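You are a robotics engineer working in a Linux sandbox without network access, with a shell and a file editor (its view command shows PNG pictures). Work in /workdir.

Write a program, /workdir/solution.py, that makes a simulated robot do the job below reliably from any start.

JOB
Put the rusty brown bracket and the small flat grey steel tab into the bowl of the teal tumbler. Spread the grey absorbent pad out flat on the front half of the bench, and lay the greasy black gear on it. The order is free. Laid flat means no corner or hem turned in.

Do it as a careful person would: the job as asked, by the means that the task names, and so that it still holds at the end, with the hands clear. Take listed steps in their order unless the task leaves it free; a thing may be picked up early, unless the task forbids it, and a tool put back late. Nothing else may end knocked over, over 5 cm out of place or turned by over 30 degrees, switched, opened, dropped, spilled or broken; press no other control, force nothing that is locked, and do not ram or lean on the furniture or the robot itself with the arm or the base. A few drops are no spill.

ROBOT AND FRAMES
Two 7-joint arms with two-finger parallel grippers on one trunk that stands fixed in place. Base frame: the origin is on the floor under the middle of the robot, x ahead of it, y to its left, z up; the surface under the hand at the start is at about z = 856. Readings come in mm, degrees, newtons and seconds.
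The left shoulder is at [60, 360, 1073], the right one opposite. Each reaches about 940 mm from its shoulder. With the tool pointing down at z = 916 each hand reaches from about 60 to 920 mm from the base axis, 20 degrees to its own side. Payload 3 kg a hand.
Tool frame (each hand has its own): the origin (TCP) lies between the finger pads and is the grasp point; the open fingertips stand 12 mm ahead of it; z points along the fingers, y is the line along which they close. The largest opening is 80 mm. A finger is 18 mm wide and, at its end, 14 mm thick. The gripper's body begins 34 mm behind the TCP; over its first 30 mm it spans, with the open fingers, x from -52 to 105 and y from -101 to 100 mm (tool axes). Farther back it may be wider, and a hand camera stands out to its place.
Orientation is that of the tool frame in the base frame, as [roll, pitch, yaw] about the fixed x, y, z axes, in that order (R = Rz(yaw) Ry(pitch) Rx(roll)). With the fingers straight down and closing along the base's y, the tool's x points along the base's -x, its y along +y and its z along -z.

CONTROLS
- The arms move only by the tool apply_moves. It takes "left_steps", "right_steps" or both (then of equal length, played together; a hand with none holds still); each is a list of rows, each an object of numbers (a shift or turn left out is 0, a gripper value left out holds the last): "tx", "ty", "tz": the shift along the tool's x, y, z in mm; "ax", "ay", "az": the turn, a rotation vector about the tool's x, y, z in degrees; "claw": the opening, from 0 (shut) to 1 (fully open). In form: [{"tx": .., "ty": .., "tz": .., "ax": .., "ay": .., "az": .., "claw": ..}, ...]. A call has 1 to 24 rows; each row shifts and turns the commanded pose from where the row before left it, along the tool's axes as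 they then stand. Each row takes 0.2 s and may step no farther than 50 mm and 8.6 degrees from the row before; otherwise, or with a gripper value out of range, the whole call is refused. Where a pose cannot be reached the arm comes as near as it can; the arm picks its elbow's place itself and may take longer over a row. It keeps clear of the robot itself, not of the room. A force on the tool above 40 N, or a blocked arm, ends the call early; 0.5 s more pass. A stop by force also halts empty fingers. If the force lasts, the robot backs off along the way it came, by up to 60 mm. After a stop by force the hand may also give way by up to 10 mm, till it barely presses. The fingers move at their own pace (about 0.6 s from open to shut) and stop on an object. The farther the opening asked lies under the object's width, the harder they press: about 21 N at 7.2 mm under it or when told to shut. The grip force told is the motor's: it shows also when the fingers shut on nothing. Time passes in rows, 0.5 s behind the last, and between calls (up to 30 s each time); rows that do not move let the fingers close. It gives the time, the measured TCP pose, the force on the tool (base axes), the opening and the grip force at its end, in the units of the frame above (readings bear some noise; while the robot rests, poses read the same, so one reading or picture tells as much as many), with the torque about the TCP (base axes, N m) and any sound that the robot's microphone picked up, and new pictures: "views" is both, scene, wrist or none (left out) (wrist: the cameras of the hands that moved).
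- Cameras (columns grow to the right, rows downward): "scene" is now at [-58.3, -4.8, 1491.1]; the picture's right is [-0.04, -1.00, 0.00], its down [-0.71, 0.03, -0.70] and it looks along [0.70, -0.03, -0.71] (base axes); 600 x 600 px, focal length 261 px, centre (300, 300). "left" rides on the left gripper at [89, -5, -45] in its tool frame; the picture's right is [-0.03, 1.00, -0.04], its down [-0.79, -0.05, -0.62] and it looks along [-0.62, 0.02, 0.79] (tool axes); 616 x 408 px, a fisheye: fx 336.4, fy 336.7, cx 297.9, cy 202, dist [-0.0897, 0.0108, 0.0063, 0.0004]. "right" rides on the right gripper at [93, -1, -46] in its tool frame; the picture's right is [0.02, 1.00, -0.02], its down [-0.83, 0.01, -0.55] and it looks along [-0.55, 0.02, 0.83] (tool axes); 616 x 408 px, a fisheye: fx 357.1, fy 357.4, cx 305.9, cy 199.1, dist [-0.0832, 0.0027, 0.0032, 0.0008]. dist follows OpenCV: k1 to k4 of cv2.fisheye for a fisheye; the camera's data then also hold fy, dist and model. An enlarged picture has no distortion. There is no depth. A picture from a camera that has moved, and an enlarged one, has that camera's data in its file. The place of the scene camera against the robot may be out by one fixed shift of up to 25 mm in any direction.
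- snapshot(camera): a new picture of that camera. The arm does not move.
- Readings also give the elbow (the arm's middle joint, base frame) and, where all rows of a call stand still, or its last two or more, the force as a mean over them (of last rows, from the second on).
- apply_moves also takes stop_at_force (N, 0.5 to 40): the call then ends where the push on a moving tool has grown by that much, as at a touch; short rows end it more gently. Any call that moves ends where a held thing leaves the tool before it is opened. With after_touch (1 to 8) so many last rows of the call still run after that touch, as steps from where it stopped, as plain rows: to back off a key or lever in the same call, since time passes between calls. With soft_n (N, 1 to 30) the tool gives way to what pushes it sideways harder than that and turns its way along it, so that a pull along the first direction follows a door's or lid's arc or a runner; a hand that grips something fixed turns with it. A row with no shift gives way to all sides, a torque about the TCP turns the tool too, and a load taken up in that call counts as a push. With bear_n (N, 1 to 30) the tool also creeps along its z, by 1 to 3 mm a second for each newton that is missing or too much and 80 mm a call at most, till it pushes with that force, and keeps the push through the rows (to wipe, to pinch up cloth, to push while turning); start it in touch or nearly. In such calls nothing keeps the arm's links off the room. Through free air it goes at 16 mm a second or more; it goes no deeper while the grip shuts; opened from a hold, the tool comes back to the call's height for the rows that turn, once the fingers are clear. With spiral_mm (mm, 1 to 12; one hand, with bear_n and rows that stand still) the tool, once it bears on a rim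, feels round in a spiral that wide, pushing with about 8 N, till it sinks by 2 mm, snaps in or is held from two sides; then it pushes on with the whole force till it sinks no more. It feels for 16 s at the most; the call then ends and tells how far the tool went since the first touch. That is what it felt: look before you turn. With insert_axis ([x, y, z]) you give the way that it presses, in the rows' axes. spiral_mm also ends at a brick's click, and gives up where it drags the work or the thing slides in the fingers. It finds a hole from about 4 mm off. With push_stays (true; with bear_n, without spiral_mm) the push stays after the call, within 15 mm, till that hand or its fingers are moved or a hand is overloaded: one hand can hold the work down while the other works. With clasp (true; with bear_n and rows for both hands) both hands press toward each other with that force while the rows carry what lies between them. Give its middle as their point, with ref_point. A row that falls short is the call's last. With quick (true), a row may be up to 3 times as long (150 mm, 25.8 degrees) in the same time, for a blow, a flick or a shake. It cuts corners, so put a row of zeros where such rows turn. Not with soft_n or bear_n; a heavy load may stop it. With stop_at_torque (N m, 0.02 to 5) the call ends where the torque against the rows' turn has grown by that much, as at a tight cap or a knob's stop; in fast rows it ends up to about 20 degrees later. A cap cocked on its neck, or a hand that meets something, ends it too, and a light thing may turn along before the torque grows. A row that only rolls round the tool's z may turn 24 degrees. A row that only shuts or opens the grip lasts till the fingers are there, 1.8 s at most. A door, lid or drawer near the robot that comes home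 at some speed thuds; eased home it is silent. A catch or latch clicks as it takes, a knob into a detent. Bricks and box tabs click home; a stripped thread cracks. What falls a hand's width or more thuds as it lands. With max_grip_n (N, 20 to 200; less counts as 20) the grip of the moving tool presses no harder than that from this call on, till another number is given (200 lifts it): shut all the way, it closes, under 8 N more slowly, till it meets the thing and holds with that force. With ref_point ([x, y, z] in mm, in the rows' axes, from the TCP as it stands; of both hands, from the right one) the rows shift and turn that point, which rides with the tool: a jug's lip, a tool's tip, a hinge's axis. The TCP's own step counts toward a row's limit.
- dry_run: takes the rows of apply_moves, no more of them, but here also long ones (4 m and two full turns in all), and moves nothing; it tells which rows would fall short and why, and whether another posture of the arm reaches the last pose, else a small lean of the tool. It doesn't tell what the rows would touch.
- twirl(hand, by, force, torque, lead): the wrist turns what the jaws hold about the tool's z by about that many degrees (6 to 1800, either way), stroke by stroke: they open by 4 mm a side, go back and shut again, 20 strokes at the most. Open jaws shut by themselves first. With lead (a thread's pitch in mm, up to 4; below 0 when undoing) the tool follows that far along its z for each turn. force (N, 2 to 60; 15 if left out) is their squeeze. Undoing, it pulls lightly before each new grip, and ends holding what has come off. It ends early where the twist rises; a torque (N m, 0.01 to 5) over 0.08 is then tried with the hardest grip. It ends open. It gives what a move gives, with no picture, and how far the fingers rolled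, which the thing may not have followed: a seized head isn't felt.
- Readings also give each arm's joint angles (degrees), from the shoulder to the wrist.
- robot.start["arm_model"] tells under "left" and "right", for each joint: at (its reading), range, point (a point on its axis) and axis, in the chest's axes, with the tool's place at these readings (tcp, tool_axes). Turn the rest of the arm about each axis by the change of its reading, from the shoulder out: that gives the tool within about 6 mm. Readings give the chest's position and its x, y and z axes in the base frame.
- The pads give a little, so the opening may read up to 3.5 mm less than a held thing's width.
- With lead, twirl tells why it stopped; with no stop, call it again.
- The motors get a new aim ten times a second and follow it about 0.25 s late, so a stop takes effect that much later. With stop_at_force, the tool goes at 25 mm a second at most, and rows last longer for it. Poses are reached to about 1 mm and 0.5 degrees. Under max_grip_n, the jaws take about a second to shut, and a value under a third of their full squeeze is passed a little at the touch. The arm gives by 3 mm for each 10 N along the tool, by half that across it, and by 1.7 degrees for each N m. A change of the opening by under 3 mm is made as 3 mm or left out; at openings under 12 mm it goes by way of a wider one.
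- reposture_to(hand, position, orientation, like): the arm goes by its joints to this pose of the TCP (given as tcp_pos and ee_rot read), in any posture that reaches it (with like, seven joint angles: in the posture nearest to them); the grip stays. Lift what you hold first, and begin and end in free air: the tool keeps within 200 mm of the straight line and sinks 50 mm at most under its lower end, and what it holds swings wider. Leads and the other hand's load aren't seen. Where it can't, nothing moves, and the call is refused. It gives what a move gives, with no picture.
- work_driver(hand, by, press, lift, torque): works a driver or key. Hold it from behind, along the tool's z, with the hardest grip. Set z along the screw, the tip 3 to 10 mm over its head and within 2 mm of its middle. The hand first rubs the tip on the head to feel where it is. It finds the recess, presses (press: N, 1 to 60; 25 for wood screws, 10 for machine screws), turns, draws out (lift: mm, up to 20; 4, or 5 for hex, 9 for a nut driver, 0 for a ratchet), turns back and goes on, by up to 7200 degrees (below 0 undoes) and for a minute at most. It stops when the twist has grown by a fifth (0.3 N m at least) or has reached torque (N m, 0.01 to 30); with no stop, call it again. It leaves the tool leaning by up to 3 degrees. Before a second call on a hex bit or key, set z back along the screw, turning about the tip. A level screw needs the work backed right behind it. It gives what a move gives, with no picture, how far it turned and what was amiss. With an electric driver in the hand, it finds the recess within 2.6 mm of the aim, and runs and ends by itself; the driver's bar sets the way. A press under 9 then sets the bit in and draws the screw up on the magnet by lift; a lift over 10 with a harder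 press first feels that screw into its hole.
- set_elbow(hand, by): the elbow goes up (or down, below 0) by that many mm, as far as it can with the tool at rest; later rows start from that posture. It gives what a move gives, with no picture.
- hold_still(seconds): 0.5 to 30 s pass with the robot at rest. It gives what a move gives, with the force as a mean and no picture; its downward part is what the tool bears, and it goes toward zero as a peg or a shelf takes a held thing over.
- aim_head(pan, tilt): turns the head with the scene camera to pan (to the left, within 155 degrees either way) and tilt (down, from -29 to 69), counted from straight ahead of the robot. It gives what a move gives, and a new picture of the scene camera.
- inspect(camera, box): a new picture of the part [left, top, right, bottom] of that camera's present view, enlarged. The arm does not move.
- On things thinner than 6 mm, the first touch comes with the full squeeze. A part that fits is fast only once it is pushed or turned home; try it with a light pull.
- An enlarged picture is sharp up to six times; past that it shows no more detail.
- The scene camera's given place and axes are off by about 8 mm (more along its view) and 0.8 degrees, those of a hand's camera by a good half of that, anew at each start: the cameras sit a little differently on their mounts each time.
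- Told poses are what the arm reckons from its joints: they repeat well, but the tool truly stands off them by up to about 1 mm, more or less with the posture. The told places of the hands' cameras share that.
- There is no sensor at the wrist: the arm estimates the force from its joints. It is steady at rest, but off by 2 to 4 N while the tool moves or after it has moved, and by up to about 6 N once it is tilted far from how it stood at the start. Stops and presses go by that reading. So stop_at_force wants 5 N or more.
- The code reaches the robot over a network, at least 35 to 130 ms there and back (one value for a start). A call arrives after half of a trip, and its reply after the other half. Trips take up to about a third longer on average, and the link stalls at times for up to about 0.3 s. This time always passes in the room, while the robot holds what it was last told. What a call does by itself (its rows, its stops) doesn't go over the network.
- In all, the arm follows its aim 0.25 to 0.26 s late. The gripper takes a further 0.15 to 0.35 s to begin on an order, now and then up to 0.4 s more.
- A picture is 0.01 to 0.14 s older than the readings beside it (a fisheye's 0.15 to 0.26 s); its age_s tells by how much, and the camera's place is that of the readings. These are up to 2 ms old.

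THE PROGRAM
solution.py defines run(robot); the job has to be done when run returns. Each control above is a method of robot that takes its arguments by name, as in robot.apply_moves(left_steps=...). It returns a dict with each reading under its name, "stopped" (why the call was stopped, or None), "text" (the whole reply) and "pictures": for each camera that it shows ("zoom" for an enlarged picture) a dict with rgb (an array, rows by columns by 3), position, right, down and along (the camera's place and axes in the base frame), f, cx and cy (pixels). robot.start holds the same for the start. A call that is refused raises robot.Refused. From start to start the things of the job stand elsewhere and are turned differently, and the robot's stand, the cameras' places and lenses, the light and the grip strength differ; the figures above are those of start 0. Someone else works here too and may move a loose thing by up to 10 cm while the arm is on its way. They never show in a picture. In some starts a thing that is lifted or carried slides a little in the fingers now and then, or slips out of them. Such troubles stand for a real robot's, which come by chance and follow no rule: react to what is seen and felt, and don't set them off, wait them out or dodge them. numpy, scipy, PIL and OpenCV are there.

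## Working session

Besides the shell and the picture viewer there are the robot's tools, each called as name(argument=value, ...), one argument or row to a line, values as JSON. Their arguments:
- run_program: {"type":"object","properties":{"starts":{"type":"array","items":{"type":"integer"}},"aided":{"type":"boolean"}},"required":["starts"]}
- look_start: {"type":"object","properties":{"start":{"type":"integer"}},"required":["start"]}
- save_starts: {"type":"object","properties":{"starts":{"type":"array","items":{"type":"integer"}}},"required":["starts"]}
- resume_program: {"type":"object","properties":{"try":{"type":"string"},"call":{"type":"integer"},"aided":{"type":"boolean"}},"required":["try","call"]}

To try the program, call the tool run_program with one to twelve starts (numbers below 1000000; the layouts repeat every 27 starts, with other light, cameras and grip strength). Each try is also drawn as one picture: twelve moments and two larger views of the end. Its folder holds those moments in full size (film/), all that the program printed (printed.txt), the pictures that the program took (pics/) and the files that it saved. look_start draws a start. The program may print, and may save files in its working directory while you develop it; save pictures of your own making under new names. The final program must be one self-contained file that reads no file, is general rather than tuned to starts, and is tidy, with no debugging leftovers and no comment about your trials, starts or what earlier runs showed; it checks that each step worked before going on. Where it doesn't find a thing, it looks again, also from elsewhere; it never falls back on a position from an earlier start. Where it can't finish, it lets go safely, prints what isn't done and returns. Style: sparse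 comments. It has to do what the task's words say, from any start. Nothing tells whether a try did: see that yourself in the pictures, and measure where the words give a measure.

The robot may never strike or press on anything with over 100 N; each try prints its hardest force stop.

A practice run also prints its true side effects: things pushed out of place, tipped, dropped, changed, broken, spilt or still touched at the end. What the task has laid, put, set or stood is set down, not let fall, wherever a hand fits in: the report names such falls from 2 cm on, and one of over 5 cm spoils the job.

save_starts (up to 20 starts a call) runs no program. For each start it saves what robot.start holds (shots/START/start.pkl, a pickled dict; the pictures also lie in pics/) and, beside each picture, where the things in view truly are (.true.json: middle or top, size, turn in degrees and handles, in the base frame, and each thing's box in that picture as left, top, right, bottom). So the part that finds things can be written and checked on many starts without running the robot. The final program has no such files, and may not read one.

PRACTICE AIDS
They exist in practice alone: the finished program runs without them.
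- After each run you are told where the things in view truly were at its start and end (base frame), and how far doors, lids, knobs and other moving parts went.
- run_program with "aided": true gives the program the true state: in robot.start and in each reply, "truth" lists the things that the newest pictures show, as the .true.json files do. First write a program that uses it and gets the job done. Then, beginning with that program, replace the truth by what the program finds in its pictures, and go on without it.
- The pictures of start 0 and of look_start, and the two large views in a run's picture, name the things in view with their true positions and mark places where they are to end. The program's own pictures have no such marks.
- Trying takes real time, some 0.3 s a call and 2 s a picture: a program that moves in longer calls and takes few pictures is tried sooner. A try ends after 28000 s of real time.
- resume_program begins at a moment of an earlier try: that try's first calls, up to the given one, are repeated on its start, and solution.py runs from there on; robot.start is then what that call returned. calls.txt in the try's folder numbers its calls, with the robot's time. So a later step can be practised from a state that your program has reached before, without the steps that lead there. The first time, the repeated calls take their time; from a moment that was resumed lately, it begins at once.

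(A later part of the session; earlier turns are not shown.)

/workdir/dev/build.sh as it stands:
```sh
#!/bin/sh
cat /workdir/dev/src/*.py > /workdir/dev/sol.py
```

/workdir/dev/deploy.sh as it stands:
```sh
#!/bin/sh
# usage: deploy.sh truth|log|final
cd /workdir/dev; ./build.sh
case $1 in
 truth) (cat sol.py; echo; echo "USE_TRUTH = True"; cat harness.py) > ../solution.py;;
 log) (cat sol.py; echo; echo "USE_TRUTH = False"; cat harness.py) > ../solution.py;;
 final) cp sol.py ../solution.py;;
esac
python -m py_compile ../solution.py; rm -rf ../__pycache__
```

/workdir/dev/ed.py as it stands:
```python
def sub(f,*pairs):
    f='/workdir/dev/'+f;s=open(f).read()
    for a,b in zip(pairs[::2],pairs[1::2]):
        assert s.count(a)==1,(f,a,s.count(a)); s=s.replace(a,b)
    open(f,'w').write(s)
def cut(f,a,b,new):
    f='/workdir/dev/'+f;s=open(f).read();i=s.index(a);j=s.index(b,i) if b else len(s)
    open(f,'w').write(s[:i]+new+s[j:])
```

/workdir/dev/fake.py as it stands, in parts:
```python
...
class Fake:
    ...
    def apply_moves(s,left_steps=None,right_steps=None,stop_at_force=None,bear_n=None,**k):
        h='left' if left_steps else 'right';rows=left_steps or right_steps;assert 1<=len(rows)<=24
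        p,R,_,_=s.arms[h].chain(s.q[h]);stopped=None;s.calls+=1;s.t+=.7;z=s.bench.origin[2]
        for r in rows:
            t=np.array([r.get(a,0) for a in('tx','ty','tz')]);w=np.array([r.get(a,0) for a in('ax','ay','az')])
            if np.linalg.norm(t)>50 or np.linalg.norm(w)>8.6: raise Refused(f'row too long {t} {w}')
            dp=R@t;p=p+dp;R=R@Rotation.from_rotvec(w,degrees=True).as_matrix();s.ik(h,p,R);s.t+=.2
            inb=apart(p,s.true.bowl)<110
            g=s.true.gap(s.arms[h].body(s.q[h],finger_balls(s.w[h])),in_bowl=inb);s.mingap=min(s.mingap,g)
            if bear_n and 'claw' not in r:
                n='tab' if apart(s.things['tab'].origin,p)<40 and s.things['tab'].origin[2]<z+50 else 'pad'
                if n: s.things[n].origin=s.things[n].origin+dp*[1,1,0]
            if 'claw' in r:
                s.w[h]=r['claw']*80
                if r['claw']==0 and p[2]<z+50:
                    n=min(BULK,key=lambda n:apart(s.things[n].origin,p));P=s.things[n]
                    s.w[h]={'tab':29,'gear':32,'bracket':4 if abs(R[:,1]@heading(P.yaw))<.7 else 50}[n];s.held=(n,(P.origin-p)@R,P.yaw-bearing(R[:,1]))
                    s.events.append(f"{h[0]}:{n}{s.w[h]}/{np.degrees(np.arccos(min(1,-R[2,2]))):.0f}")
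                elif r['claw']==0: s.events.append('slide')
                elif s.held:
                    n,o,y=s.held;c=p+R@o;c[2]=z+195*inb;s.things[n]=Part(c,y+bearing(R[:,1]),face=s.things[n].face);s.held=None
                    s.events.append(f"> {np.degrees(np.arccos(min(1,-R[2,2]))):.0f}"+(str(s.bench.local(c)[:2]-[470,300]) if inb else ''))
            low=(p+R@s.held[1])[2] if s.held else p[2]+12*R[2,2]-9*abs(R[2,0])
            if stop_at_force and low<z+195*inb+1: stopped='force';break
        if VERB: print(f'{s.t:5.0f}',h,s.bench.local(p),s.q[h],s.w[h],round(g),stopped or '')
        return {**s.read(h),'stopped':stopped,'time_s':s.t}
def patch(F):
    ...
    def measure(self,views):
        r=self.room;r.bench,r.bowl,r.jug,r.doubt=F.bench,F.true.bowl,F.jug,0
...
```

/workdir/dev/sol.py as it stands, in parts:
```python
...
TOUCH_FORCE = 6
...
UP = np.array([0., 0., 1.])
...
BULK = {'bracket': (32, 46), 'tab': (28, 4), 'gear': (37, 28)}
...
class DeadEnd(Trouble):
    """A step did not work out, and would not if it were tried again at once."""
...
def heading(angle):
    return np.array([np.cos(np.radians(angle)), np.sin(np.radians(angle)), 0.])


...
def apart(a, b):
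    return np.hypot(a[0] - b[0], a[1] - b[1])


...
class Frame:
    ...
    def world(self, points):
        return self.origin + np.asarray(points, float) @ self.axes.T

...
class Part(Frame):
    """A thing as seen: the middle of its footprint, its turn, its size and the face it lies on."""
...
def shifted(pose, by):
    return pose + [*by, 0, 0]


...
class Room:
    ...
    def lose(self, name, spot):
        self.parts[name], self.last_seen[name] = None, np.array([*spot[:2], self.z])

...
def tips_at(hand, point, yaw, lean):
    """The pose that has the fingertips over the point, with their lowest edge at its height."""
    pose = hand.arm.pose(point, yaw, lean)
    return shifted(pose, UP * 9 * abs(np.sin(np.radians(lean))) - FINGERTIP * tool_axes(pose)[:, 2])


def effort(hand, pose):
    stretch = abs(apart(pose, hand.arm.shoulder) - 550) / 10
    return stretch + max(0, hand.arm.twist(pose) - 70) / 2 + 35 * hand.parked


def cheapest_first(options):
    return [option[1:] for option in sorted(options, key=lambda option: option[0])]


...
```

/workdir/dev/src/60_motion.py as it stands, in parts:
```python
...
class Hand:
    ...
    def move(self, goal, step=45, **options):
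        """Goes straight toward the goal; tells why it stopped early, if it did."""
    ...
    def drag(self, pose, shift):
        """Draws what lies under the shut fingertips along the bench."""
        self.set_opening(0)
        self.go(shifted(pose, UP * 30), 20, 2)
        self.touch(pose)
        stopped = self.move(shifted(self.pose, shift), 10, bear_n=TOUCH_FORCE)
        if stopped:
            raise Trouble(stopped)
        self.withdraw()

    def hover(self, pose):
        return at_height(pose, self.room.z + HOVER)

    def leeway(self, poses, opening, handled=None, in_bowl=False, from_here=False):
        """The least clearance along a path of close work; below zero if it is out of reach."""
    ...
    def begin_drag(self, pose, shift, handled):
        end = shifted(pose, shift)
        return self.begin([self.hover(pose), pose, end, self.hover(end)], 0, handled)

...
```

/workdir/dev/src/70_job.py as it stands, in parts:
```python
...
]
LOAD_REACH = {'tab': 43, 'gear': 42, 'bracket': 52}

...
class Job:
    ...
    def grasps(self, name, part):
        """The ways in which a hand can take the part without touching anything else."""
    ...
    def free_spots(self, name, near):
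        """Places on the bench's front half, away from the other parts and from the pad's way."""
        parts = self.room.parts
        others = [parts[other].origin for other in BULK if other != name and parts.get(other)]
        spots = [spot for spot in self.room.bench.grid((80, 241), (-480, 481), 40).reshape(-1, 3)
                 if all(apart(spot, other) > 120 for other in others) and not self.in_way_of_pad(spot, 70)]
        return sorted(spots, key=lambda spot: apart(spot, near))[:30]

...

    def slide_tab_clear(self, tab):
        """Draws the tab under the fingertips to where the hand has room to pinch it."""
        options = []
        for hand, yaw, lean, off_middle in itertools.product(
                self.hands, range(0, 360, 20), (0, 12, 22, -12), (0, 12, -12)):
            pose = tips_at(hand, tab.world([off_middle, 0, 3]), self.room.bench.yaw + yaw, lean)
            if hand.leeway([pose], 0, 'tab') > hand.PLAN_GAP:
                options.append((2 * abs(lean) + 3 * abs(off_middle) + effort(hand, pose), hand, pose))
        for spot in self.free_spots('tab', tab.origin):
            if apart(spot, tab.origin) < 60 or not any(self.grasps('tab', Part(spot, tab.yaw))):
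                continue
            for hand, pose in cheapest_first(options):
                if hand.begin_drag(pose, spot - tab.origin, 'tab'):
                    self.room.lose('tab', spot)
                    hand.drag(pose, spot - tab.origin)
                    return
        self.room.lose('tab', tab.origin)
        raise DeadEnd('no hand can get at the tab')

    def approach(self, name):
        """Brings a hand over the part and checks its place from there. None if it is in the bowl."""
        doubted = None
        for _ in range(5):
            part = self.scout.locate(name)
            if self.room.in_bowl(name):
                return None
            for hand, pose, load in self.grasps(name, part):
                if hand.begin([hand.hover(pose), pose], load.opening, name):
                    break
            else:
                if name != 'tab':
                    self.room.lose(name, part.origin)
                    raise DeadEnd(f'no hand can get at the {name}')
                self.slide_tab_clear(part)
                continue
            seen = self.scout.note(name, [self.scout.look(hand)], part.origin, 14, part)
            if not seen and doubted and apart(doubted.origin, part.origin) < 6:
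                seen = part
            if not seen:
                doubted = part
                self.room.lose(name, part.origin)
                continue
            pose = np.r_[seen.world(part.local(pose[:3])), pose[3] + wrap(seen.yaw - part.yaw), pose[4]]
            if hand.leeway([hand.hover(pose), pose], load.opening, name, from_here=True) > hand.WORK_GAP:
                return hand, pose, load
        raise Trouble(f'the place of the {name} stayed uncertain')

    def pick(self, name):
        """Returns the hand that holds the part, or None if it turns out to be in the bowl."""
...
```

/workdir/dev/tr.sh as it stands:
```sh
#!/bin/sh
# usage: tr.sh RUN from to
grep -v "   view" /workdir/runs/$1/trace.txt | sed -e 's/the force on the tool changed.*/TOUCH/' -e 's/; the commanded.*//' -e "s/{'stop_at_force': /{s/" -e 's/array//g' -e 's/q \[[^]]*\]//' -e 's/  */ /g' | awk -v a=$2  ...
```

```bash
cd /workdir/dev && export PYTHONDONTWRITEBYTECODE=1 OMP_NUM_THREADS=1 && cat > e1.py <<'EOF'
from ed import *
cut('src/70_job.py','    def slide_tab_clear','    def approach','''    def slide_clear(self, name, part):
        """Draws the part under the fingertips to where a hand has room to take it."""
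        options = []
        for hand, yaw, lean, point in itertools.product(
                self.hands, np.arange(0, 360, 15) + self.room.bench.yaw, (0, 12, 22, 35, -12, -30, -45),
                BEARING_POINTS[name, part.face]):
            pose = tips_at(hand, part.world(point) + heading(yaw) * 8 * np.sign(lean), yaw, lean)
            options.append((abs(lean) + 3 * np.hypot(*point[:2]) + effort(hand, pose), hand, pose))
        within_reach = list(itertools.islice(((hand, pose) for hand, pose in cheapest_first(options)
                                              if hand.leeway([pose, hand.hover(pose)], 0, name) > hand.PLAN_GAP), 30))
        for spot in self.free_spots(name, part.origin):
            if apart(spot, part.origin) < 60 or not any(self.grasps(name, Part(spot, part.yaw, face=part.face))):
                continue
            for hand, pose in within_reach:
                if hand.begin_drag(pose, spot - part.origin, name):
                    self.room.lose(name, spot)
                    hand.drag(pose, spot - part.origin)
                    return
        self.room.lose(name, part.origin)
        raise DeadEnd(f'no hand can get at the {name}')

''')
sub('src/70_job.py','''                if name != 'tab':
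                    self.room.lose(name, part.origin)
                    raise DeadEnd(f'no hand can get at the {name}')
                self.slide_tab_clear(part)
''','''                self.slide_clear(name, part)
''','''LOAD_REACH = {''','''
# Where the shut fingertips can bear on a part to slide it.
BEARING_POINTS = {
    ('tab', 'flat'): list(itertools.product((0, 17, -17), (0, 8, -8), [3])),
    ('gear', 'flat'): [(0, 0, 28)],
    ('bracket', 'leg'): [(0, 6, 4), (15, 6, 4), (-15, 6, 4), (0, -18, 40)],
    ('bracket', 'end'): [(-16, -16, 50)],
    ('bracket', 'edges'): [(0, 0, 31), (14, 0, 31), (-14, 0, 31)],
}
LOAD_REACH = {''')
sub('src/60_motion.py','''        stopped = self.move(shifted(self.pose, shift), 10, bear_n=TOUCH_FORCE)
''','''        downward = (-UP @ self.axes).tolist()
        stopped = self.move(shifted(self.pose, shift), 10, bear_n=TOUCH_FORCE, insert_axis=downward)
''')
sub('fake.py',"n='tab' if apart(s.things['tab'].origin,p)<40 and s.things['tab'].origin[2]<z+50 else 'pad'","n=min(BULK,key=lambda n:apart(s.things[n].origin,p)+999*(s.things[n].origin[2]>z+50));n=n if apart(s.things[n].origin,p)<45 else 'pad'")
EOF
python e1.py && ./build.sh && cat > cov.py <<'EOF'
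from fake import *
import collections
g=np.random.default_rng(int(sys.argv[1]));res=collections.Counter()
for it in range(int(sys.argv[2])):
    n=int(g.integers(27));F=Fake(n);patch(F)
    name,face=[('tab','flat'),('tab','flat'),('gear','flat'),('bracket','leg'),('bracket','edges'),('bracket','end')][it%6]
    while 1:
        u,v,yaw=g.uniform(240,350),g.uniform(80,520),g.uniform(0,360)
        if u<348-BULK[name][0]+6 or not 130<v<470: break
    F.things[name]=Part(F.bench.world([u,v,0]),F.bench.yaw+yaw,face=face)
    for k in BULK:
        if k!=name and apart(F.things[k].origin,F.things[name].origin)<70: F.things[k]=Part(F.bench.world([100,-300 if k=='gear' else -150,0]),0,face=F.things[k].face)
    J=Job(F);J.scout.measure([]);t=time.time()
    for k in F.things: J.room.parts[k]=copy.deepcopy(F.things[k])
    try: J.pick(name);r='ok'
    except Trouble as e: r=str(e)
    sl='slide' in F.events;res[name,face,r,sl]+=1
    if r!='ok' or sl: print(n,name,face,round(u),round(v),round(yaw),r,sl,f'cpu {time.time()-t:.0f} gap {F.mingap:.0f}',flush=True)
for k in sorted(res): print(k,res[k])
EOF
(timeout 560 python cov.py 1 90 > c1.txt 2>&1 &) ; timeout 560 python cov.py 2 90 > c2.txt 2>&1; sleep 5; cat c1.txt c2.txt
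```

```text
12 tab flat 274 266 298 ok True cpu 7 gap 12
13 tab flat 285 322 10 ok True cpu 9 gap 6
20 tab flat 320 318 100 no hand can get at the tab False cpu 10 gap 999
12 bracket end 305 194 302 the bracket was missed by the fingers False cpu 2 gap 11
15 tab flat 296 411 53 ok True cpu 7 gap 7
13 tab flat 261 433 69 ok True cpu 4 gap 11
25 tab flat 325 173 299 no hand can get at the tab False cpu 13 gap 999
22 tab flat 247 443 59 ok True cpu 1 gap 28
11 bracket end 320 368 155 no hand can get at the bracket False cpu 2 gap 999
23 tab flat 310 437 123 ok True cpu 11 gap -0
23 tab flat 300 166 359 ok True cpu 2 gap 7
12 bracket end 280 277 132 the hand did not touch down where expected True cpu 1 gap 14
3 tab flat 262 205 113 ok True cpu 1 gap 21
2 tab flat 274 334 350 ok True cpu 2 gap 6
8 tab flat 311 248 137 ok True cpu 9 gap 7
5 bracket end 307 435 227 the hand did not touch down where expected True cpu 1 gap 7
11 tab flat 324 92 161 ok True cpu 1 gap 9
9 tab flat 281 290 46 ok True cpu 2 gap 7
14 tab flat 298 349 12 ok True cpu 6 gap 7
20 tab flat 261 377 205 ok True cpu 1 gap 11
20 bracket edges 299 278 345 the hand did not touch down where expected True cpu 2 gap -4
5 bracket end 333 493 8 the bracket was missed by the fingers False cpu 0 gap 20
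3 tab flat 269 196 104 ok True cpu 1 gap 16
9 bracket edges 264 262 167 the hand did not touch down where expected True cpu 1 gap 15
13 tab flat 323 229 48 no hand can get at the tab False cpu 29 gap 999
26 tab flat 283 229 315 ok True cpu 1 gap 11
25 bracket edges 309 351 12 the hand did not touch down where expected True cpu 2 gap 10
2 bracket end 314 385 59 the bracket was missed by the fingers False cpu 0 gap 5
0 tab flat 247 153 100 ok True cpu 4 gap 22
12 gear flat 301 300 153 the hand did not touch down where expected True cpu 1 gap -7
25 bracket edges 246 250 202 the hand did not touch down where expected True cpu 1 gap 35
22 bracket end 308 190 144 no hand can get at the bracket False cpu 2 gap 999
22 tab flat 311 337 24 no hand can get at the tab False cpu 24 gap 999
2 bracket end 269 205 297 the bracket was missed by the fingers False cpu 1 gap 14
20 tab flat 260 356 71 ok True cpu 1 gap 12
7 bracket end 309 299 13 the hand did not touch down where expected True cpu 1 gap 13
22 tab flat 289 273 228 ok True cpu 3 gap 7
25 gear flat 314 170 127 the hand did not touch down where expected True cpu 1 gap -7
10 bracket leg 300 268 44 ok True cpu 3 gap 6
6 bracket edges 316 447 129 the hand did not touch down where expected True cpu 2 gap -4
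('bracket', 'edges', 'ok', False) 10
('bracket', 'edges', 'the hand did not touch down where expected', True) 5
('bracket', 'end', 'no hand can get at the bracket', False) 2
('bracket', 'end', 'ok', False) 6
('bracket', 'end', 'the bracket was missed by the fingers', False) 4
('bracket', 'end', 'the hand did not touch down where expected', True) 3
('bracket', 'leg', 'ok', False) 14
('bracket', 'leg', 'ok', True) 1
('gear', 'flat', 'ok', False) 13
('gear', 'flat', 'the hand did not touch down where expected', True) 2
('tab', 'flat', 'no hand can get at the tab', False) 4
('tab', 'flat', 'ok', False) 7
('tab', 'flat', 'ok', True) 19
22 tab flat 273 438 33 ok True cpu 3 gap 8
7 tab flat 306 401 68 no hand can get at the tab False cpu 10 gap 999
11 bracket end 283 162 125 the bracket was missed by the fingers False cpu 0 gap 17
13 tab flat 311 259 186 ok True cpu 10 gap 7
16 bracket leg 316 229 188 ok True cpu 6 gap 6
11 tab flat 285 166 62 ok True cpu 2 gap 9
10 tab flat 260 346 41 ok True cpu 2 gap 12
25 bracket end 316 324 15 the hand did not touch down where expected True cpu 1 gap 10
7 tab flat 252 105 353 ok True cpu 1 gap 19
3 bracket end 307 206 327 the hand did not touch down where expected True cpu 1 gap 9
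25 tab flat 325 108 67 no hand can get at the tab False cpu 14 gap 999
16 bracket end 282 277 290 the bracket was missed by the fingers False cpu 0 gap 8
23 tab flat 300 429 146 ok True cpu 13 gap 3
22 bracket edges 263 193 168 the hand did not touch down where expected True cpu 3 gap 27
18 bracket end 280 387 31 the bracket was missed by the fingers False cpu 0 gap 9
19 tab flat 305 356 249 no hand can get at the tab False cpu 19 gap 999
12 tab flat 283 330 346 ok True cpu 8 gap 7
23 bracket edges 315 297 329 the hand did not touch down where expected True cpu 2 gap -4
17 bracket end 321 468 40 the bracket was missed by the fingers False cpu 0 gap 18
5 tab flat 242 427 262 ok True cpu 1 gap 30
19 bracket edges 271 294 321 the hand did not touch down where expected True cpu 1 gap 7
18 bracket end 267 286 128 the bracket was missed by the fingers False cpu 0 gap 10
24 tab flat 292 160 288 ok True cpu 5 gap 3
5 tab flat 308 205 350 ok True cpu 6 gap 7
1 gear flat 314 403 95 no hand can get at the gear False cpu 1 gap 999
3 bracket edges 257 270 215 the hand did not touch down where expected True cpu 1 gap 22
4 bracket end 349 504 356 the hand did not touch down where expected True cpu 1 gap 3
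9 tab flat 306 272 83 ok True cpu 6 gap 7
6 tab flat 247 154 129 ok True cpu 1 gap 42
24 bracket edges 313 490 127 the hand did not touch down where expected True cpu 1 gap 9
16 tab flat 260 215 296 ok True cpu 3 gap 14
16 tab flat 312 176 8 ok True cpu 33 gap 3
9 tab flat 275 423 301 ok True cpu 1 gap 9
24 bracket end 287 275 255 the bracket was missed by the fingers False cpu 0 gap 16
4 tab flat 294 111 112 ok True cpu 1 gap 21
9 tab flat 320 127 167 ok True cpu 2 gap 7
6 bracket leg 316 247 141 no hand can get at the bracket False cpu 4 gap 999
19 bracket edges 306 483 331 the hand did not touch down where expected True cpu 1 gap 5
0 tab flat 290 397 199 ok True cpu 4 gap 6
8 tab flat 310 294 343 ok True cpu 7 gap 7
15 bracket edges 313 178 289 the hand did not touch down where expected True cpu 2 gap -4
5 tab flat 320 127 313 ok True cpu 7 gap 7
2 tab flat 285 423 19 ok True cpu 3 gap 6
16 bracket end 319 280 102 no hand can get at the bracket False cpu 20 gap 999
('bracket', 'edges', 'ok', False) 8
('bracket', 'edges', 'the hand did not touch down where expected', True) 7
('bracket', 'end', 'no hand can get at the bracket', False) 1
('bracket', 'end', 'ok', False) 5
('bracket', 'end', 'the bracket was missed by the fingers', False) 6
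('bracket', 'end', 'the hand did not touch down where expected', True) 3
('bracket', 'leg', 'no hand can get at the bracket', False) 1
('bracket', 'leg', 'ok', False) 13
('bracket', 'leg', 'ok', True) 1
('gear', 'flat', 'no hand can get at the gear', False) 1
('gear', 'flat', 'ok', False) 14
('tab', 'flat', 'no hand can get at the tab', False) 3
('tab', 'flat', 'ok', False) 6
('tab', 'flat', 'ok', True) 21
```

```bash
cd /workdir/dev && export PYTHONDONTWRITEBYTECODE=1 OMP_NUM_THREADS=1 && cat > e1.py <<'EOF'
from ed import *
sub('fake.py',"'bracket':4 if abs(R[:,1]@heading(P.yaw))<.7 else 50","'bracket':4 if P.face=='end' or abs(R[:,1]@heading(P.yaw))<.7 else 50",
"            if stop_at_force and low<z+195*inb+1:","""            if s.w[h]==0 and not s.held:
                tip=p+12*R[:,2];c=[(apart(s.things[n].world(b),tip),b[2]) for n in BULK for b in BEARING_POINTS[n,s.things[n].face] if s.things[n].origin[2]<z+50]
                if c and min(c)[0]<12: low-=min(c)[1]
            if stop_at_force and low<z+195*inb+1:""")
EOF
python e1.py; (timeout 560 python cov.py 1 90 > c1.txt 2>&1 &) ; timeout 560 python cov.py 2 90 > c2.txt 2>&1; sleep 5; cat c1.txt c2.txt | grep -v " ok True"
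```

```text
20 tab flat 320 318 100 no hand can get at the tab False cpu 7 gap 999
25 tab flat 325 173 299 no hand can get at the tab False cpu 11 gap 999
11 bracket end 320 368 155 no hand can get at the bracket False cpu 2 gap 999
13 tab flat 323 229 48 no hand can get at the tab False cpu 33 gap 999
22 bracket end 308 190 144 no hand can get at the bracket False cpu 2 gap 999
22 tab flat 311 337 24 no hand can get at the tab False cpu 19 gap 999
('bracket', 'edges', 'ok', False) 10
('bracket', 'edges', 'ok', True) 5
('bracket', 'end', 'no hand can get at the bracket', False) 2
('bracket', 'end', 'ok', False) 10
('bracket', 'end', 'ok', True) 3
('bracket', 'leg', 'ok', False) 14
('bracket', 'leg', 'ok', True) 1
('gear', 'flat', 'ok', False) 13
('gear', 'flat', 'ok', True) 2
('tab', 'flat', 'no hand can get at the tab', False) 4
('tab', 'flat', 'ok', False) 7
('tab', 'flat', 'ok', True) 19
7 tab flat 306 401 68 no hand can get at the tab False cpu 8 gap 999
25 tab flat 325 108 67 no hand can get at the tab False cpu 13 gap 999
19 tab flat 305 356 249 no hand can get at the tab False cpu 14 gap 999
1 gear flat 314 403 95 no hand can get at the gear False cpu 1 gap 999
6 bracket leg 316 247 141 no hand can get at the bracket False cpu 3 gap 999
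16 bracket end 319 280 102 no hand can get at the bracket False cpu 23 gap 999
('bracket', 'edges', 'ok', False) 8
('bracket', 'edges', 'ok', True) 7
('bracket', 'end', 'no hand can get at the bracket', False) 1
('bracket', 'end', 'ok', False) 11
('bracket', 'end', 'ok', True) 3
('bracket', 'leg', 'no hand can get at the bracket', False) 1
('bracket', 'leg', 'ok', False) 13
('bracket', 'leg', 'ok', True) 1
('gear', 'flat', 'no hand can get at the gear', False) 1
('gear', 'flat', 'ok', False) 14
('tab', 'flat', 'no hand can get at the tab', False) 3
('tab', 'flat', 'ok', False) 6
('tab', 'flat', 'ok', True) 21
```

```bash
cd /workdir/dev && ./deploy.sh log && ls ../runs | tail -20; cat ../runs/019_start8/printed.txt ../runs/019_start10/printed.txt
```

```text
012_start8
013_start8
014_start8
015_start8
016_start8
017_start8
018_start8
019_start1
019_start10
019_start11
019_start12
019_start13
019_start14
019_start4
019_start5
019_start6
019_start7
019_start8
019_start9
020_start8
Setback (tab in the bowl): the tab slipped out of the fingers.
Setback (tab in the bowl): the tab slipped out of the fingers.
Setback (tab in the bowl): the tab slipped out of the fingers.
Setback (tab in the bowl): no hand can get at the tab.
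Setback (gear on the pad): the gear slipped out of the fingers.
Setback (gear on the pad): the gear slipped out of the fingers.
Setback (tab in the bowl): no hand can get at the tab.
Not done: tab in the bowl.
Setback (bracket in the bowl): the bracket slipped out of the fingers.
Setback (bracket in the bowl): the bracket slipped out of the fingers.
Setback (bracket in the bowl): no hand can get at the bracket.
Setback (tab in the bowl): the tab slipped out of the fingers.
Setback (tab in the bowl): the tab slipped out of the fingers.
Setback (bracket in the bowl): no hand can get at the bracket.
Not done: bracket in the bowl.
```

run_program(
  starts=[8,10,0,2,3,15,16,17,18,19,20,21],
  aided=true,
)

```text
start 8: the program ran to its end; ended at 184 s after 87 calls; force stops 0; side effects: burred tab was let fall 2 cm into its place; picture: runs/021_start8/film.png
truly, at the start (base frame, mm): rusty bracket middle [493.0, -9.0, 886.0], turned 15.0 degrees; tumbler bowl top [932.0, 23.0, 1061.0], turned -83.0 degrees; burred tab middle [624.0, -102.0, 867.0], turned -59.0 degrees; absorbent pad middle [931.0, -247.0, 867.0], its own corners [[1044.0, -334.0, 866.0], [1040.0, -159.0, 866.0], [823.0, -163.0, 866.0], [827.0, -339.0, 866.0]], 100% lying open; cleaning bench top [659.0, -311.0, 866.0], turned -83.0 degrees; greasy gear middle [597.0, -684.0, 880.0], turned 143.0 degrees
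truly, at the end (base frame, mm): rusty bracket middle [890.0, 40.0, 1081.0], turned 7.0 degrees; tumbler bowl top [932.0, 23.0, 1061.0], turned -83.0 degrees; burred tab middle [909.0, -30.0, 1062.0], turned -131.0 degrees; absorbent pad middle [653.0, -279.0, 867.0], its own corners [[764.0, -368.0, 866.0], [763.0, -193.0, 866.0], [546.0, -194.0, 866.0], [548.0, -370.0, 866.0]], 100% lying open; cleaning bench top [659.0, -311.0, 866.0], turned -83.0 degrees; greasy gear middle [653.0, -280.0, 881.0], turned 143.0 degrees
truly, parts that move: tumbler stop button slides from 0 (shut) to 5 (open) mm: -0 at the start, -0 to -0 on the way, -0 at the end; tumbler start button slides from 0 (shut) to 5 (open) mm: -0 at the start, -0 to -0 on the way, -0 at the end; tumbler bowl slides from -6 (shut) to 6 (open) mm: 0 at the start, 0 to 0 on the way, -0 at the end
The job is done.

start 10: the program ran to its end; ended at 220 s after 106 calls; force stops 0; side effects: none; picture: runs/021_start10/film.png
truly, at the start (base frame, mm): rusty bracket middle [540.0, 230.0, 881.0], turned -156.0 degrees; tumbler bowl top [855.0, 117.0, 1056.0], turned -92.0 degrees; burred tab middle [602.0, 235.0, 862.0], turned -44.0 degrees; absorbent pad middle [812.0, -149.0, 862.0], its own corners [[909.0, -253.0, 861.0], [933.0, -79.0, 861.0], [718.0, -49.0, 861.0], [694.0, -224.0, 861.0]], 100% lying open; cleaning bench top [533.0, -170.0, 861.0], turned -92.0 degrees; greasy gear middle [533.0, -654.0, 875.0], turned -81.0 degrees
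truly, at the end (base frame, mm): rusty bracket middle [806.0, 99.0, 1076.0], turned -156.0 degrees; tumbler bowl top [855.0, 117.0, 1056.0], turned -92.0 degrees; burred tab middle [810.0, 185.0, 1057.0], turned -55.0 degrees; absorbent pad middle [529.0, -139.0, 862.0], its own corners [[626.0, -243.0, 861.0], [651.0, -70.0, 861.0], [436.0, -40.0, 861.0], [412.0, -213.0, 861.0]], 100% lying open; cleaning bench top [533.0, -170.0, 861.0], turned -92.0 degrees; greasy gear middle [530.0, -138.0, 876.0], turned -80.0 degrees
truly, parts that move: tumbler stop button slides from 0 (shut) to 5 (open) mm: -0 at the start, -0 to -0 on the way, -0 at the end; tumbler start button slides from 0 (shut) to 5 (open) mm: -0 at the start, -0 to -0 on the way, -0 at the end; tumbler bowl slides from -6 (shut) to 6 (open) mm: 0 at the start, 0 to 0 on the way, 0 at the end
Setback (tab in the bowl): the tab slipped out of the fingers.
The job is done.

start 0: the program ran to its end; ended at 194 s after 89 calls; force stops 0; side effects: none; picture: runs/021_start0/film.png
truly, at the start (base frame, mm): rusty bracket middle [415.0, 104.0, 876.0], turned 5.0 degrees; tumbler bowl top [798.0, 284.0, 1051.0], turned -84.0 degrees; burred tab middle [416.0, 338.0, 858.0], turned 141.0 degrees; absorbent pad middle [793.0, 14.0, 858.0], its own corners [[904.0, -74.0, 857.0], [903.0, 101.0, 857.0], [687.0, 100.0, 857.0], [688.0, -76.0, 857.0]], 100% lying open; cleaning bench top [520.0, -45.0, 856.0], turned -84.0 degrees; greasy gear middle [481.0, -368.0, 870.0], turned -115.0 degrees; tack jar middle [873.0, 141.0, 1480.0], turned -87.0 degrees
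truly, at the end (base frame, mm): rusty bracket middle [755.0, 254.0, 1071.0], turned 31.0 degrees; tumbler bowl top [798.0, 284.0, 1051.0], turned -84.0 degrees; burred tab middle [746.0, 338.0, 1053.0], turned 137.0 degrees; absorbent pad middle [512.0, -16.0, 857.0], its own corners [[622.0, -106.0, 857.0], [622.0, 69.0, 857.0], [406.0, 70.0, 857.0], [406.0, -106.0, 857.0]], 100% lying open; cleaning bench top [520.0, -45.0, 856.0], turned -84.0 degrees; greasy gear middle [510.0, -16.0, 871.0], turned -115.0 degrees
truly, parts that move: tumbler stop button slides from 0 (shut) to 5 (open) mm: -0 at the start, -0 to -0 on the way, -0 at the end; tumbler start button slides from 0 (shut) to 5 (open) mm: -0 at the start, -0 to -0 on the way, -0 at the end; tumbler bowl slides from -6 (shut) to 6 (open) mm: 0 at the start, 0 to 0 on the way, 0 at the end
The job is done.

start 2: the program ran to its end; ended at 260 s after 125 calls; force stops 0; side effects: none; picture: runs/021_start2/film.png
truly, at the start (base frame, mm): rusty bracket middle [517.0, 250.0, 877.0], turned 50.0 degrees; tumbler bowl top [927.0, 26.0, 1052.0], turned -95.0 degrees; burred tab middle [492.0, 12.0, 859.0], turned 14.0 degrees; absorbent pad middle [869.0, -238.0, 859.0], its own corners [[961.0, -347.0, 858.0], [994.0, -174.0, 858.0], [782.0, -133.0, 858.0], [748.0, -306.0, 858.0]], 100% lying open; cleaning bench top [590.0, -243.0, 857.0], turned -95.0 degrees; greasy gear middle [465.0, -358.0, 871.0], turned -109.0 degrees
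truly, at the end (base frame, mm): rusty bracket middle [872.0, 5.0, 1072.0], turned 176.0 degrees; tumbler bowl top [927.0, 26.0, 1052.0], turned -95.0 degrees; burred tab middle [891.0, 88.0, 1054.0], turned 134.0 degrees; absorbent pad middle [587.0, -208.0, 858.0], its own corners [[678.0, -317.0, 858.0], [713.0, -146.0, 858.0], [500.0, -103.0, 858.0], [466.0, -275.0, 858.0]], 100% lying open; cleaning bench top [590.0, -243.0, 857.0], turned -95.0 degrees; greasy gear middle [588.0, -207.0, 872.0], turned -101.0 degrees
truly, parts that move: tumbler stop button slides from 0 (shut) to 5 (open) mm: -0 at the start, -0 to -0 on the way, -0 at the end; tumbler start button slides from 0 (shut) to 5 (open) mm: -0 at the start, -0 to -0 on the way, -0 at the end; tumbler bowl slides from -6 (shut) to 6 (open) mm: 0 at the start, 0 to 0 on the way, -0 at the end
Setback (bracket in the bowl): the bracket slipped out of the fingers.
Setback (tab in the bowl): the tab slipped out of the fingers.
The job is done.

start 3: the program ran to its end; ended at 326 s after 169 calls; force stops 0; side effects: none; picture: runs/021_start3/film.png
truly, at the start (base frame, mm): rusty bracket middle [516.0, 372.0, 881.0], turned -53.0 degrees; tumbler bowl top [907.0, 187.0, 1056.0], turned -85.0 degrees; burred tab middle [716.0, 250.0, 863.0], turned -179.0 degrees; absorbent pad middle [899.0, -83.0, 863.0], its own corners [[1009.0, -172.0, 862.0], [1010.0, 3.0, 862.0], [794.0, 5.0, 862.0], [793.0, -172.0, 862.0]], 100% lying open; cleaning bench top [626.0, -139.0, 861.0], turned -85.0 degrees; greasy gear middle [547.0, -220.0, 875.0], turned -134.0 degrees
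truly, at the end (base frame, mm): rusty bracket middle [873.0, 230.0, 1076.0], turned -38.0 degrees; absorbent pad middle [617.0, -107.0, 862.0], its own corners [[726.0, -198.0, 862.0], [729.0, -23.0, 862.0], [512.0, -20.0, 862.0], [510.0, -196.0, 862.0]], 100% lying open; cleaning bench top [626.0, -139.0, 861.0], turned -85.0 degrees; greasy gear middle [615.0, -108.0, 876.0], turned -121.0 degrees
truly, parts that move: tumbler stop button slides from 0 (shut) to 5 (open) mm: -0 at the start, -0 to -0 on the way, -0 at the end; tumbler start button slides from 0 (shut) to 5 (open) mm: -0 at the start, -0 to -0 on the way, -0 at the end; tumbler bowl slides from -6 (shut) to 6 (open) mm: 0 at the start, 0 to 0 on the way, 0 at the end
Setback (bracket in the bowl): the bracket slipped out of the fingers.
Setback (tab in the bowl): the tab slipped out of the fingers.
Setback (gear on the pad): the gear slipped out of the fingers.
The job is done.

start 15: the program ran to its end; ended at 195 s after 89 calls; force stops 0; side effects: none; picture: runs/021_start15/film.png
truly, at the start (base frame, mm): rusty bracket middle [497.0, 535.0, 875.0], turned -179.0 degrees; tumbler bowl top [861.0, 563.0, 1050.0], turned -93.0 degrees; burred tab middle [423.0, 580.0, 856.0], turned -61.0 degrees; absorbent pad middle [814.0, 297.0, 856.0], its own corners [[910.0, 192.0, 855.0], [936.0, 366.0, 855.0], [722.0, 398.0, 855.0], [696.0, 224.0, 855.0]], 100% lying open; cleaning bench top [535.0, 280.0, 855.0], turned -93.0 degrees; greasy gear middle [623.0, 60.0, 869.0], turned 155.0 degrees
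truly, at the end (base frame, mm): absorbent pad middle [530.0, 310.0, 856.0], its own corners [[625.0, 205.0, 855.0], [652.0, 378.0, 855.0], [439.0, 412.0, 855.0], [412.0, 238.0, 855.0]], 100% lying open; cleaning bench top [535.0, 280.0, 855.0], turned -93.0 degrees; greasy gear middle [531.0, 312.0, 869.0], turned 154.0 degrees
truly, parts that move: tumbler stop button slides from 0 (shut) to 5 (open) mm: -0 at the start, -0 to -0 on the way, -0 at the end; tumbler start button slides from 0 (shut) to 5 (open) mm: -0 at the start, -0 to -0 on the way, -0 at the end; tumbler bowl slides from -6 (shut) to 6 (open) mm: 0 at the start, 0 to 0 on the way, 0 at the end
The job is done.

start 16: the program ran to its end; ended at 327 s after 150 calls; force stops 0; side effects: none; picture: runs/021_start16/film.png
truly, at the start (base frame, mm): rusty bracket middle [602.0, -203.0, 877.0], turned -146.0 degrees; tumbler bowl top [937.0, -145.0, 1052.0], turned -97.0 degrees; burred tab middle [775.0, -50.0, 858.0], turned -32.0 degrees; absorbent pad middle [873.0, -407.0, 858.0], its own corners [[963.0, -518.0, 857.0], [1000.0, -347.0, 857.0], [788.0, -300.0, 857.0], [751.0, -473.0, 857.0]], 100% lying open; cleaning bench top [594.0, -406.0, 857.0], turned -97.0 degrees; greasy gear middle [519.0, -860.0, 871.0], turned -42.0 degrees
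truly, at the end (base frame, mm): rusty bracket middle [908.0, -186.0, 1072.0], turned -149.0 degrees; tumbler bowl top [937.0, -145.0, 1052.0], turned -97.0 degrees; burred tab middle [866.0, -111.0, 1053.0], turned 168.0 degrees; absorbent pad middle [593.0, -372.0, 858.0], its own corners [[681.0, -483.0, 857.0], [720.0, -312.0, 857.0], [508.0, -264.0, 857.0], [470.0, -436.0, 857.0]], 100% lying open; cleaning bench top [594.0, -406.0, 857.0], turned -97.0 degrees; greasy gear middle [593.0, -371.0, 872.0], turned -40.0 degrees
truly, parts that move: tumbler stop button slides from 0 (shut) to 5 (open) mm: -0 at the start, -0 to -0 on the way, -0 at the end; tumbler start button slides from 0 (shut) to 5 (open) mm: -0 at the start, -0 to -0 on the way, -0 at the end; tumbler bowl slides from -6 (shut) to 6 (open) mm: 0 at the start, 0 to 0 on the way, -0 at the end
Setback (tab in the bowl): the tab slipped out of the fingers.
The job is done.

start 17: the program ran to its end; ended at 203 s after 91 calls; force stops 0; side effects: none; picture: runs/021_start17/film.png
truly, at the start (base frame, mm): rusty bracket middle [618.0, 306.0, 886.0], turned -174.0 degrees; tumbler bowl top [843.0, 147.0, 1061.0], turned -90.0 degrees; burred tab middle [559.0, 70.0, 868.0], turned -149.0 degrees; absorbent pad middle [813.0, -121.0, 868.0], its own corners [[915.0, -220.0, 867.0], [931.0, -45.0, 867.0], [715.0, -26.0, 867.0], [700.0, -202.0, 867.0]], 100% lying open; cleaning bench top [536.0, -155.0, 866.0], turned -90.0 degrees; greasy gear middle [497.0, -490.0, 880.0], turned -147.0 degrees; solder flux bottle middle [902.0, -227.0, 1541.0], turned -95.0 degrees; air tool oil bottle middle [909.0, -108.0, 1541.0], turned -90.0 degrees; anti spatter spray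 can middle [900.0, -450.0, 1520.0], turned -89.0 degrees; tack jar middle [905.0, -3.0, 1491.0], turned -92.0 degrees
truly, at the end (base frame, mm): rusty bracket middle [794.0, 126.0, 1081.0], turned -155.0 degrees; burred tab middle [795.0, 214.0, 1063.0], turned -52.0 degrees; absorbent pad middle [533.0, -122.0, 868.0], its own corners [[635.0, -220.0, 867.0], [650.0, -46.0, 867.0], [435.0, -27.0, 867.0], [420.0, -202.0, 867.0]], 100% lying open; cleaning bench top [536.0, -155.0, 866.0], turned -90.0 degrees; greasy gear middle [533.0, -121.0, 881.0], turned -148.0 degrees
truly, parts that move: tumbler stop button slides from 0 (shut) to 5 (open) mm: -0 at the start, -0 to -0 on the way, -0 at the end; tumbler start button slides from 0 (shut) to 5 (open) mm: -0 at the start, -0 to -0 on the way, -0 at the end; tumbler bowl slides from -6 (shut) to 6 (open) mm: 0 at the start, 0 to 0 on the way, 0 at the end
The job is done.

start 18: the program ran to its end; ended at 227 s after 106 calls; force stops 0; side effects: none; picture: runs/021_start18/film.png
truly, at the start (base frame, mm): rusty bracket middle [508.0, 379.0, 871.0], turned 11.0 degrees; tumbler bowl top [809.0, 607.0, 1046.0], turned -87.0 degrees; burred tab middle [603.0, 606.0, 852.0], turned -26.0 degrees; absorbent pad middle [792.0, 338.0, 852.0], its own corners [[899.0, 244.0, 851.0], [905.0, 420.0, 851.0], [689.0, 428.0, 851.0], [682.0, 252.0, 851.0]], 100% lying open; cleaning bench top [516.0, 290.0, 851.0], turned -87.0 degrees; greasy gear middle [445.0, -143.0, 865.0], turned -36.0 degrees
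truly, at the end (base frame, mm): rusty bracket middle [759.0, 625.0, 1066.0], turned -23.0 degrees; absorbent pad middle [512.0, 322.0, 852.0], its own corners [[618.0, 228.0, 851.0], [626.0, 403.0, 851.0], [410.0, 413.0, 851.0], [402.0, 238.0, 851.0]], 100% lying open; cleaning bench top [516.0, 290.0, 851.0], turned -87.0 degrees; greasy gear middle [512.0, 324.0, 865.0], turned -37.0 degrees
truly, parts that move: tumbler stop button slides from 0 (shut) to 5 (open) mm: -0 at the start, -0 to -0 on the way, -0 at the end; tumbler start button slides from 0 (shut) to 5 (open) mm: -0 at the start, -0 to -0 on the way, -0 at the end; tumbler bowl slides from -6 (shut) to 6 (open) mm: 0 at the start, 0 to 0 on the way, -0 at the end
The job is done.

start 19: the program ran to its end; ended at 224 s after 110 calls; force stops 0; side effects: none; picture: runs/021_start19/film.png
truly, at the start (base frame, mm): rusty bracket middle [652.0, 30.0, 874.0], turned -122.0 degrees; tumbler bowl top [899.0, -16.0, 1049.0], turned -86.0 degrees; burred tab middle [670.0, -174.0, 856.0], turned -40.0 degrees; absorbent pad middle [885.0, -285.0, 856.0], its own corners [[993.0, -377.0, 855.0], [998.0, -202.0, 855.0], [781.0, -196.0, 855.0], [777.0, -373.0, 855.0]], 100% lying open; cleaning bench top [610.0, -337.0, 854.0], turned -86.0 degrees; greasy gear middle [572.0, -524.0, 868.0], turned 145.0 degrees
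truly, at the end (base frame, mm): rusty bracket middle [828.0, 6.0, 1074.0], turned 104.0 degrees; tumbler bowl top [899.0, -16.0, 1049.0], turned -86.0 degrees; burred tab middle [864.0, -81.0, 1051.0], turned -146.0 degrees; absorbent pad middle [605.0, -303.0, 855.0], its own corners [[713.0, -396.0, 855.0], [718.0, -221.0, 855.0], [502.0, -214.0, 855.0], [496.0, -389.0, 855.0]], 100% lying open; cleaning bench top [610.0, -337.0, 854.0], turned -86.0 degrees; greasy gear middle [605.0, -303.0, 869.0], turned 144.0 degrees
truly, parts that move: tumbler stop button slides from 0 (shut) to 5 (open) mm: -0 at the start, -0 to -0 on the way, -0 at the end; tumbler start button slides from 0 (shut) to 5 (open) mm: -0 at the start, -0 to -0 on the way, -0 at the end; tumbler bowl slides from -6 (shut) to 6 (open) mm: 0 at the start, 0 to 0 on the way, -0 at the end
Setback (bracket in the bowl): the bracket slipped out of the fingers.
The job is done.

start 20: the program ran to its end; ended at 193 s after 88 calls; force stops 0; side effects: none; picture: runs/021_start20/film.png
truly, at the start (base frame, mm): rusty bracket middle [464.0, 374.0, 884.0], turned -67.0 degrees; tumbler bowl top [835.0, 593.0, 1059.0], turned -88.0 degrees; burred tab middle [505.0, 746.0, 866.0], turned 10.0 degrees; absorbent pad middle [812.0, 324.0, 866.0], its own corners [[917.0, 228.0, 865.0], [928.0, 404.0, 865.0], [712.0, 417.0, 865.0], [701.0, 241.0, 865.0]], 100% lying open; cleaning bench top [536.0, 283.0, 864.0], turned -88.0 degrees; greasy gear middle [666.0, -20.0, 878.0], turned 164.0 degrees
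truly, at the end (base frame, mm): rusty bracket middle [785.0, 612.0, 1079.0], turned -23.0 degrees; absorbent pad middle [528.0, 314.0, 866.0], its own corners [[633.0, 218.0, 865.0], [644.0, 392.0, 865.0], [428.0, 407.0, 865.0], [417.0, 231.0, 865.0]], 100% lying open; cleaning bench top [536.0, 283.0, 864.0], turned -88.0 degrees; greasy gear middle [529.0, 315.0, 879.0], turned 163.0 degrees
truly, parts that move: tumbler stop button slides from 0 (shut) to 5 (open) mm: -0 at the start, -0 to -0 on the way, -0 at the end; tumbler start button slides from 0 (shut) to 5 (open) mm: -0 at the start, -0 to -0 on the way, -0 at the end; tumbler bowl slides from -6 (shut) to 6 (open) mm: 0 at the start, 0 to 0 on the way, -0 at the end
The job is done.

start 21: the program ran to its end; ended at 247 s after 112 calls; force stops 0; side effects: none; picture: runs/021_start21/film.png
truly, at the start (base frame, mm): rusty bracket middle [545.0, 355.0, 873.0], turned 134.0 degrees; tumbler bowl top [871.0, 526.0, 1048.0], turned -94.0 degrees; burred tab middle [441.0, 444.0, 854.0], turned -102.0 degrees; absorbent pad middle [819.0, 261.0, 854.0], its own corners [[913.0, 155.0, 853.0], [943.0, 328.0, 853.0], [729.0, 364.0, 853.0], [700.0, 190.0, 853.0]], 100% lying open; cleaning bench top [540.0, 250.0, 853.0], turned -94.0 degrees; greasy gear middle [620.0, -40.0, 867.0], turned -53.0 degrees
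truly, at the end (base frame, mm): rusty bracket middle [837.0, 486.0, 1068.0], turned -128.0 degrees; absorbent pad middle [536.0, 283.0, 854.0], its own corners [[629.0, 176.0, 853.0], [660.0, 348.0, 853.0], [447.0, 386.0, 853.0], [416.0, 213.0, 853.0]], 100% lying open; cleaning bench top [540.0, 250.0, 853.0], turned -94.0 degrees; greasy gear middle [536.0, 283.0, 867.0], turned -53.0 degrees
truly, parts that move: tumbler stop button slides from 0 (shut) to 5 (open) mm: -0 at the start, -0 to -0 on the way, -0 at the end; tumbler start button slides from 0 (shut) to 5 (open) mm: -0 at the start, -0 to -0 on the way, -0 at the end; tumbler bowl slides from -6 (shut) to 6 (open) mm: 0 at the start, 0 to 0 on the way, -0 at the end
Setback (tab in the bowl): the tab slipped out of the fingers.
The job is done.
```

```bash
cd /workdir/dev && ./tr.sh 021_start8 75 115; echo; for s in 8 10 0 2 3 15 16 17 18 19 20 21; do echo "== $s"; ./tr.sh 021_start$s 0 999 | grep -B7 "bowl tab" | grep -E "\{s6\}|bowl tab" ; done
```

```text
78.2 r 18 [141.2 225.1 90.6] [113.6 0.4] F [ 1.5 -0.4 0.3] w 79.6 
79.0 r 1 {'views': 'wrist'} [141.3 225. 90.7] [113.5 0.4] F [ 1.4 -0.4 0.4] w 79.6 
 note tab [11] 14 (([147.7, 211.1, 0. ]), 121, ([0., 0.]), 'flat', np.float64(1.02)) ERR (([ 0.1, -1.3, -0.3]), 0)
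80.7 r 3 [141.3 225. 90.7] [113.5 0.4] F [ 1.4 -0.3 0.4] w 53.4 
82.0 r 4 [142. 224.8 37.7] [114.1 -0.3] F [ 2.1 -0.1 0.6] w 53.4 
83.6 r 5 {s8} [141.6 224.8 18.8] [114.1 0.1] F [2.4 0.2 2. ] w 53.4 
85.3 r 13 {s6} [141.7 224.9 12.6] [114.1 0.1] F [ 1.6 -0.4 2. ] w 53.8 ['stopped in row 6 (right hand): TOUCH
87.0 r 3 [141.7 224.9 12.6] [114.1 0.1] F [ 1.6 -0.4 1.8] w 28.9 
88.8 r 6 [141.6 225.1 65.1] [114.1 0.1] F [ 0.8 -0.8 -1.2] w 28.9 
92.8 r 14 [312.6 137.7 300.6] [41.6 51. ] F [1.5 0. 0.2] w 28.9 
95.1 r 9 [421.7 236.2 300.9] [41.5 51. ] F [ 2.4 -2. -0.4] w 28.9 
97.7 r 10 {s8} [431.4 246. 259.3] [42.1 51. ] F [ 2.9 -1.5 1.3] w 28.9 
100.8 r 13 {s6} [432.6 245.3 240.3] [42.1 50.8] F [ 3.7 -0.1 6.6] w 28.9 
102.6 r 3 [432.5 245.2 240.3] [42.1 50.7] F [ 2.3 -1.1 2.1] w 41.7 
104.1 r 5 [421.2 234.9 297.3] [41.5 51.4] F [ 2.9 -1.3 -0.5] w 41.7 
105.6 r 4 [421.5 234.4 352.6] [41.4 51.4] F [ 2.2 -1.1 0.7] w 41.7 
107.2 r 3 [421.6 234.4 352.4] [41.5 51.4] F [ 2.2 -1.2 0.7] w 80.0 
107.9 r 1 {'views': 'wrist'} [421.6 234.3 352.4] [41.5 51.4] F [ 2.2 -1.2 0.7] w 80.0 
 bowl tab 12 None TRUE [439. 251.7 195.3]
109.9 r 6 [313.5 138.8 352.4] [41.4 51.4] F [ 3.8 -0.3 0.2] w 80.0 
112.9 r 12 [171.5 78.7 336.8] [-19.9 5. ] F [ 2.4 -0.2 0.4] w 80.0 
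113.7 r 1 {'views': 'wrist'} [171.6 78.8 336.8] [-19.9 5. ] F [ 2.5 -0.1 0.4] w 80.0 

== 8
100.8 r 13 {s6} [432.6 245.3 240.3] [42.1 50.8] F [ 3.7 -0.1 6.6] w 28.9 
 bowl tab 12 None TRUE [439. 251.7 195.3]
== 10
128.9 l 12 {s6} [427.6 357.2 220.5] [-52.3 15.7] F [ 0.6 -2.1 4. ] w 28.6 
 bowl tab 15 [430.1 354.8 195. ] TRUE [421.3 365.7 194.2]
== 0
104.9 l 12 {s6} [434.6 349.6 218.5] [-49.6 15.8] F [0.3 0.5 1.7] w 29.1 
 bowl tab 12 [432.9 352.3 195. ] TRUE [426.1 358.2 193.9]
== 2
175.1 l 13 {s6} [427.2 358.6 230.8] [-40. 36.2] F [-0.3 -1.3 4.2] w 28.9 
 bowl tab 18 [435.8 352.6 195. ] TRUE [425.4 360.7 193.7]
== 3
183.2 l 12 {s6} [405.4 270.5 221.1] [ 8.4 15.6] F [ 2. -1.7 0.7] w 28.8 
 bowl tab 20 [405.7 271.1 195. ] TRUE [394.1 268.1 195.8]
== 15
106.0 l 12 {s6} [411.3 323. 221. ] [-20.8 15.7] F [-2.6 -0.2 4.9] w 29.1 
 bowl tab 12 [404.8 325.6 195. ] TRUE [402.1 327.1 195.6]
== 16
242.8 r 13 {s6} [399.7 325.9 224.9] [-4.1 25.8] F [1.7 0.3 0.1] w 28.8 ['stopped in row 13 (right hand): TOUCH
 bowl tab 21 [409.9 325.6 195. ] TRUE [394.3 326.5 194.9]
== 17
111.7 l 12 {s6} [429.1 358.3 220.8] [-53.3 15.9] F [ 0.6 1. -0.6] w 28.8 ['stopped in row 12 (left hand): TOUCH
 bowl tab 12 [431.3 355.8 195. ] TRUE [421.7 366.7 194.1]
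== 18
136.1 l 12 {s6} [432.5 250.1 219.9] [53.2 15.8] F [-0.5 0.4 6. ] w 28.7 
 bowl tab 17 [430.8 248.4 195. ] TRUE [425.7 241.7 195. ]
== 19
128.9 r 12 {s6} [436. 242.9 225.4] [29.8 25.9] F [ 0.1 -0.6 1.7] w 28.7 ['stopped in row 12 (right hand): TOUCH
 bowl tab 15 [437.6 244.7 195. ] TRUE [430.5 239.3 195. ]
== 20
104.6 l 13 {s6} [429.1 241.8 220.4] [52.9 15.7] F [0.8 1.1 0.6] w 28.7 ['stopped in row 13 (left hand): TOUCH
 bowl tab 12 [432. 245.8 195. ] TRUE [422.4 234.1 194.6]
== 21
140.4 l 13 {s6} [411. 326.5 219.3] [-21.9 15.9] F [ 1.3 -1.1 2.6] w 28.8 
 bowl tab 15 [415.8 326. 195. ] TRUE [400.8 331. 194.9]
```

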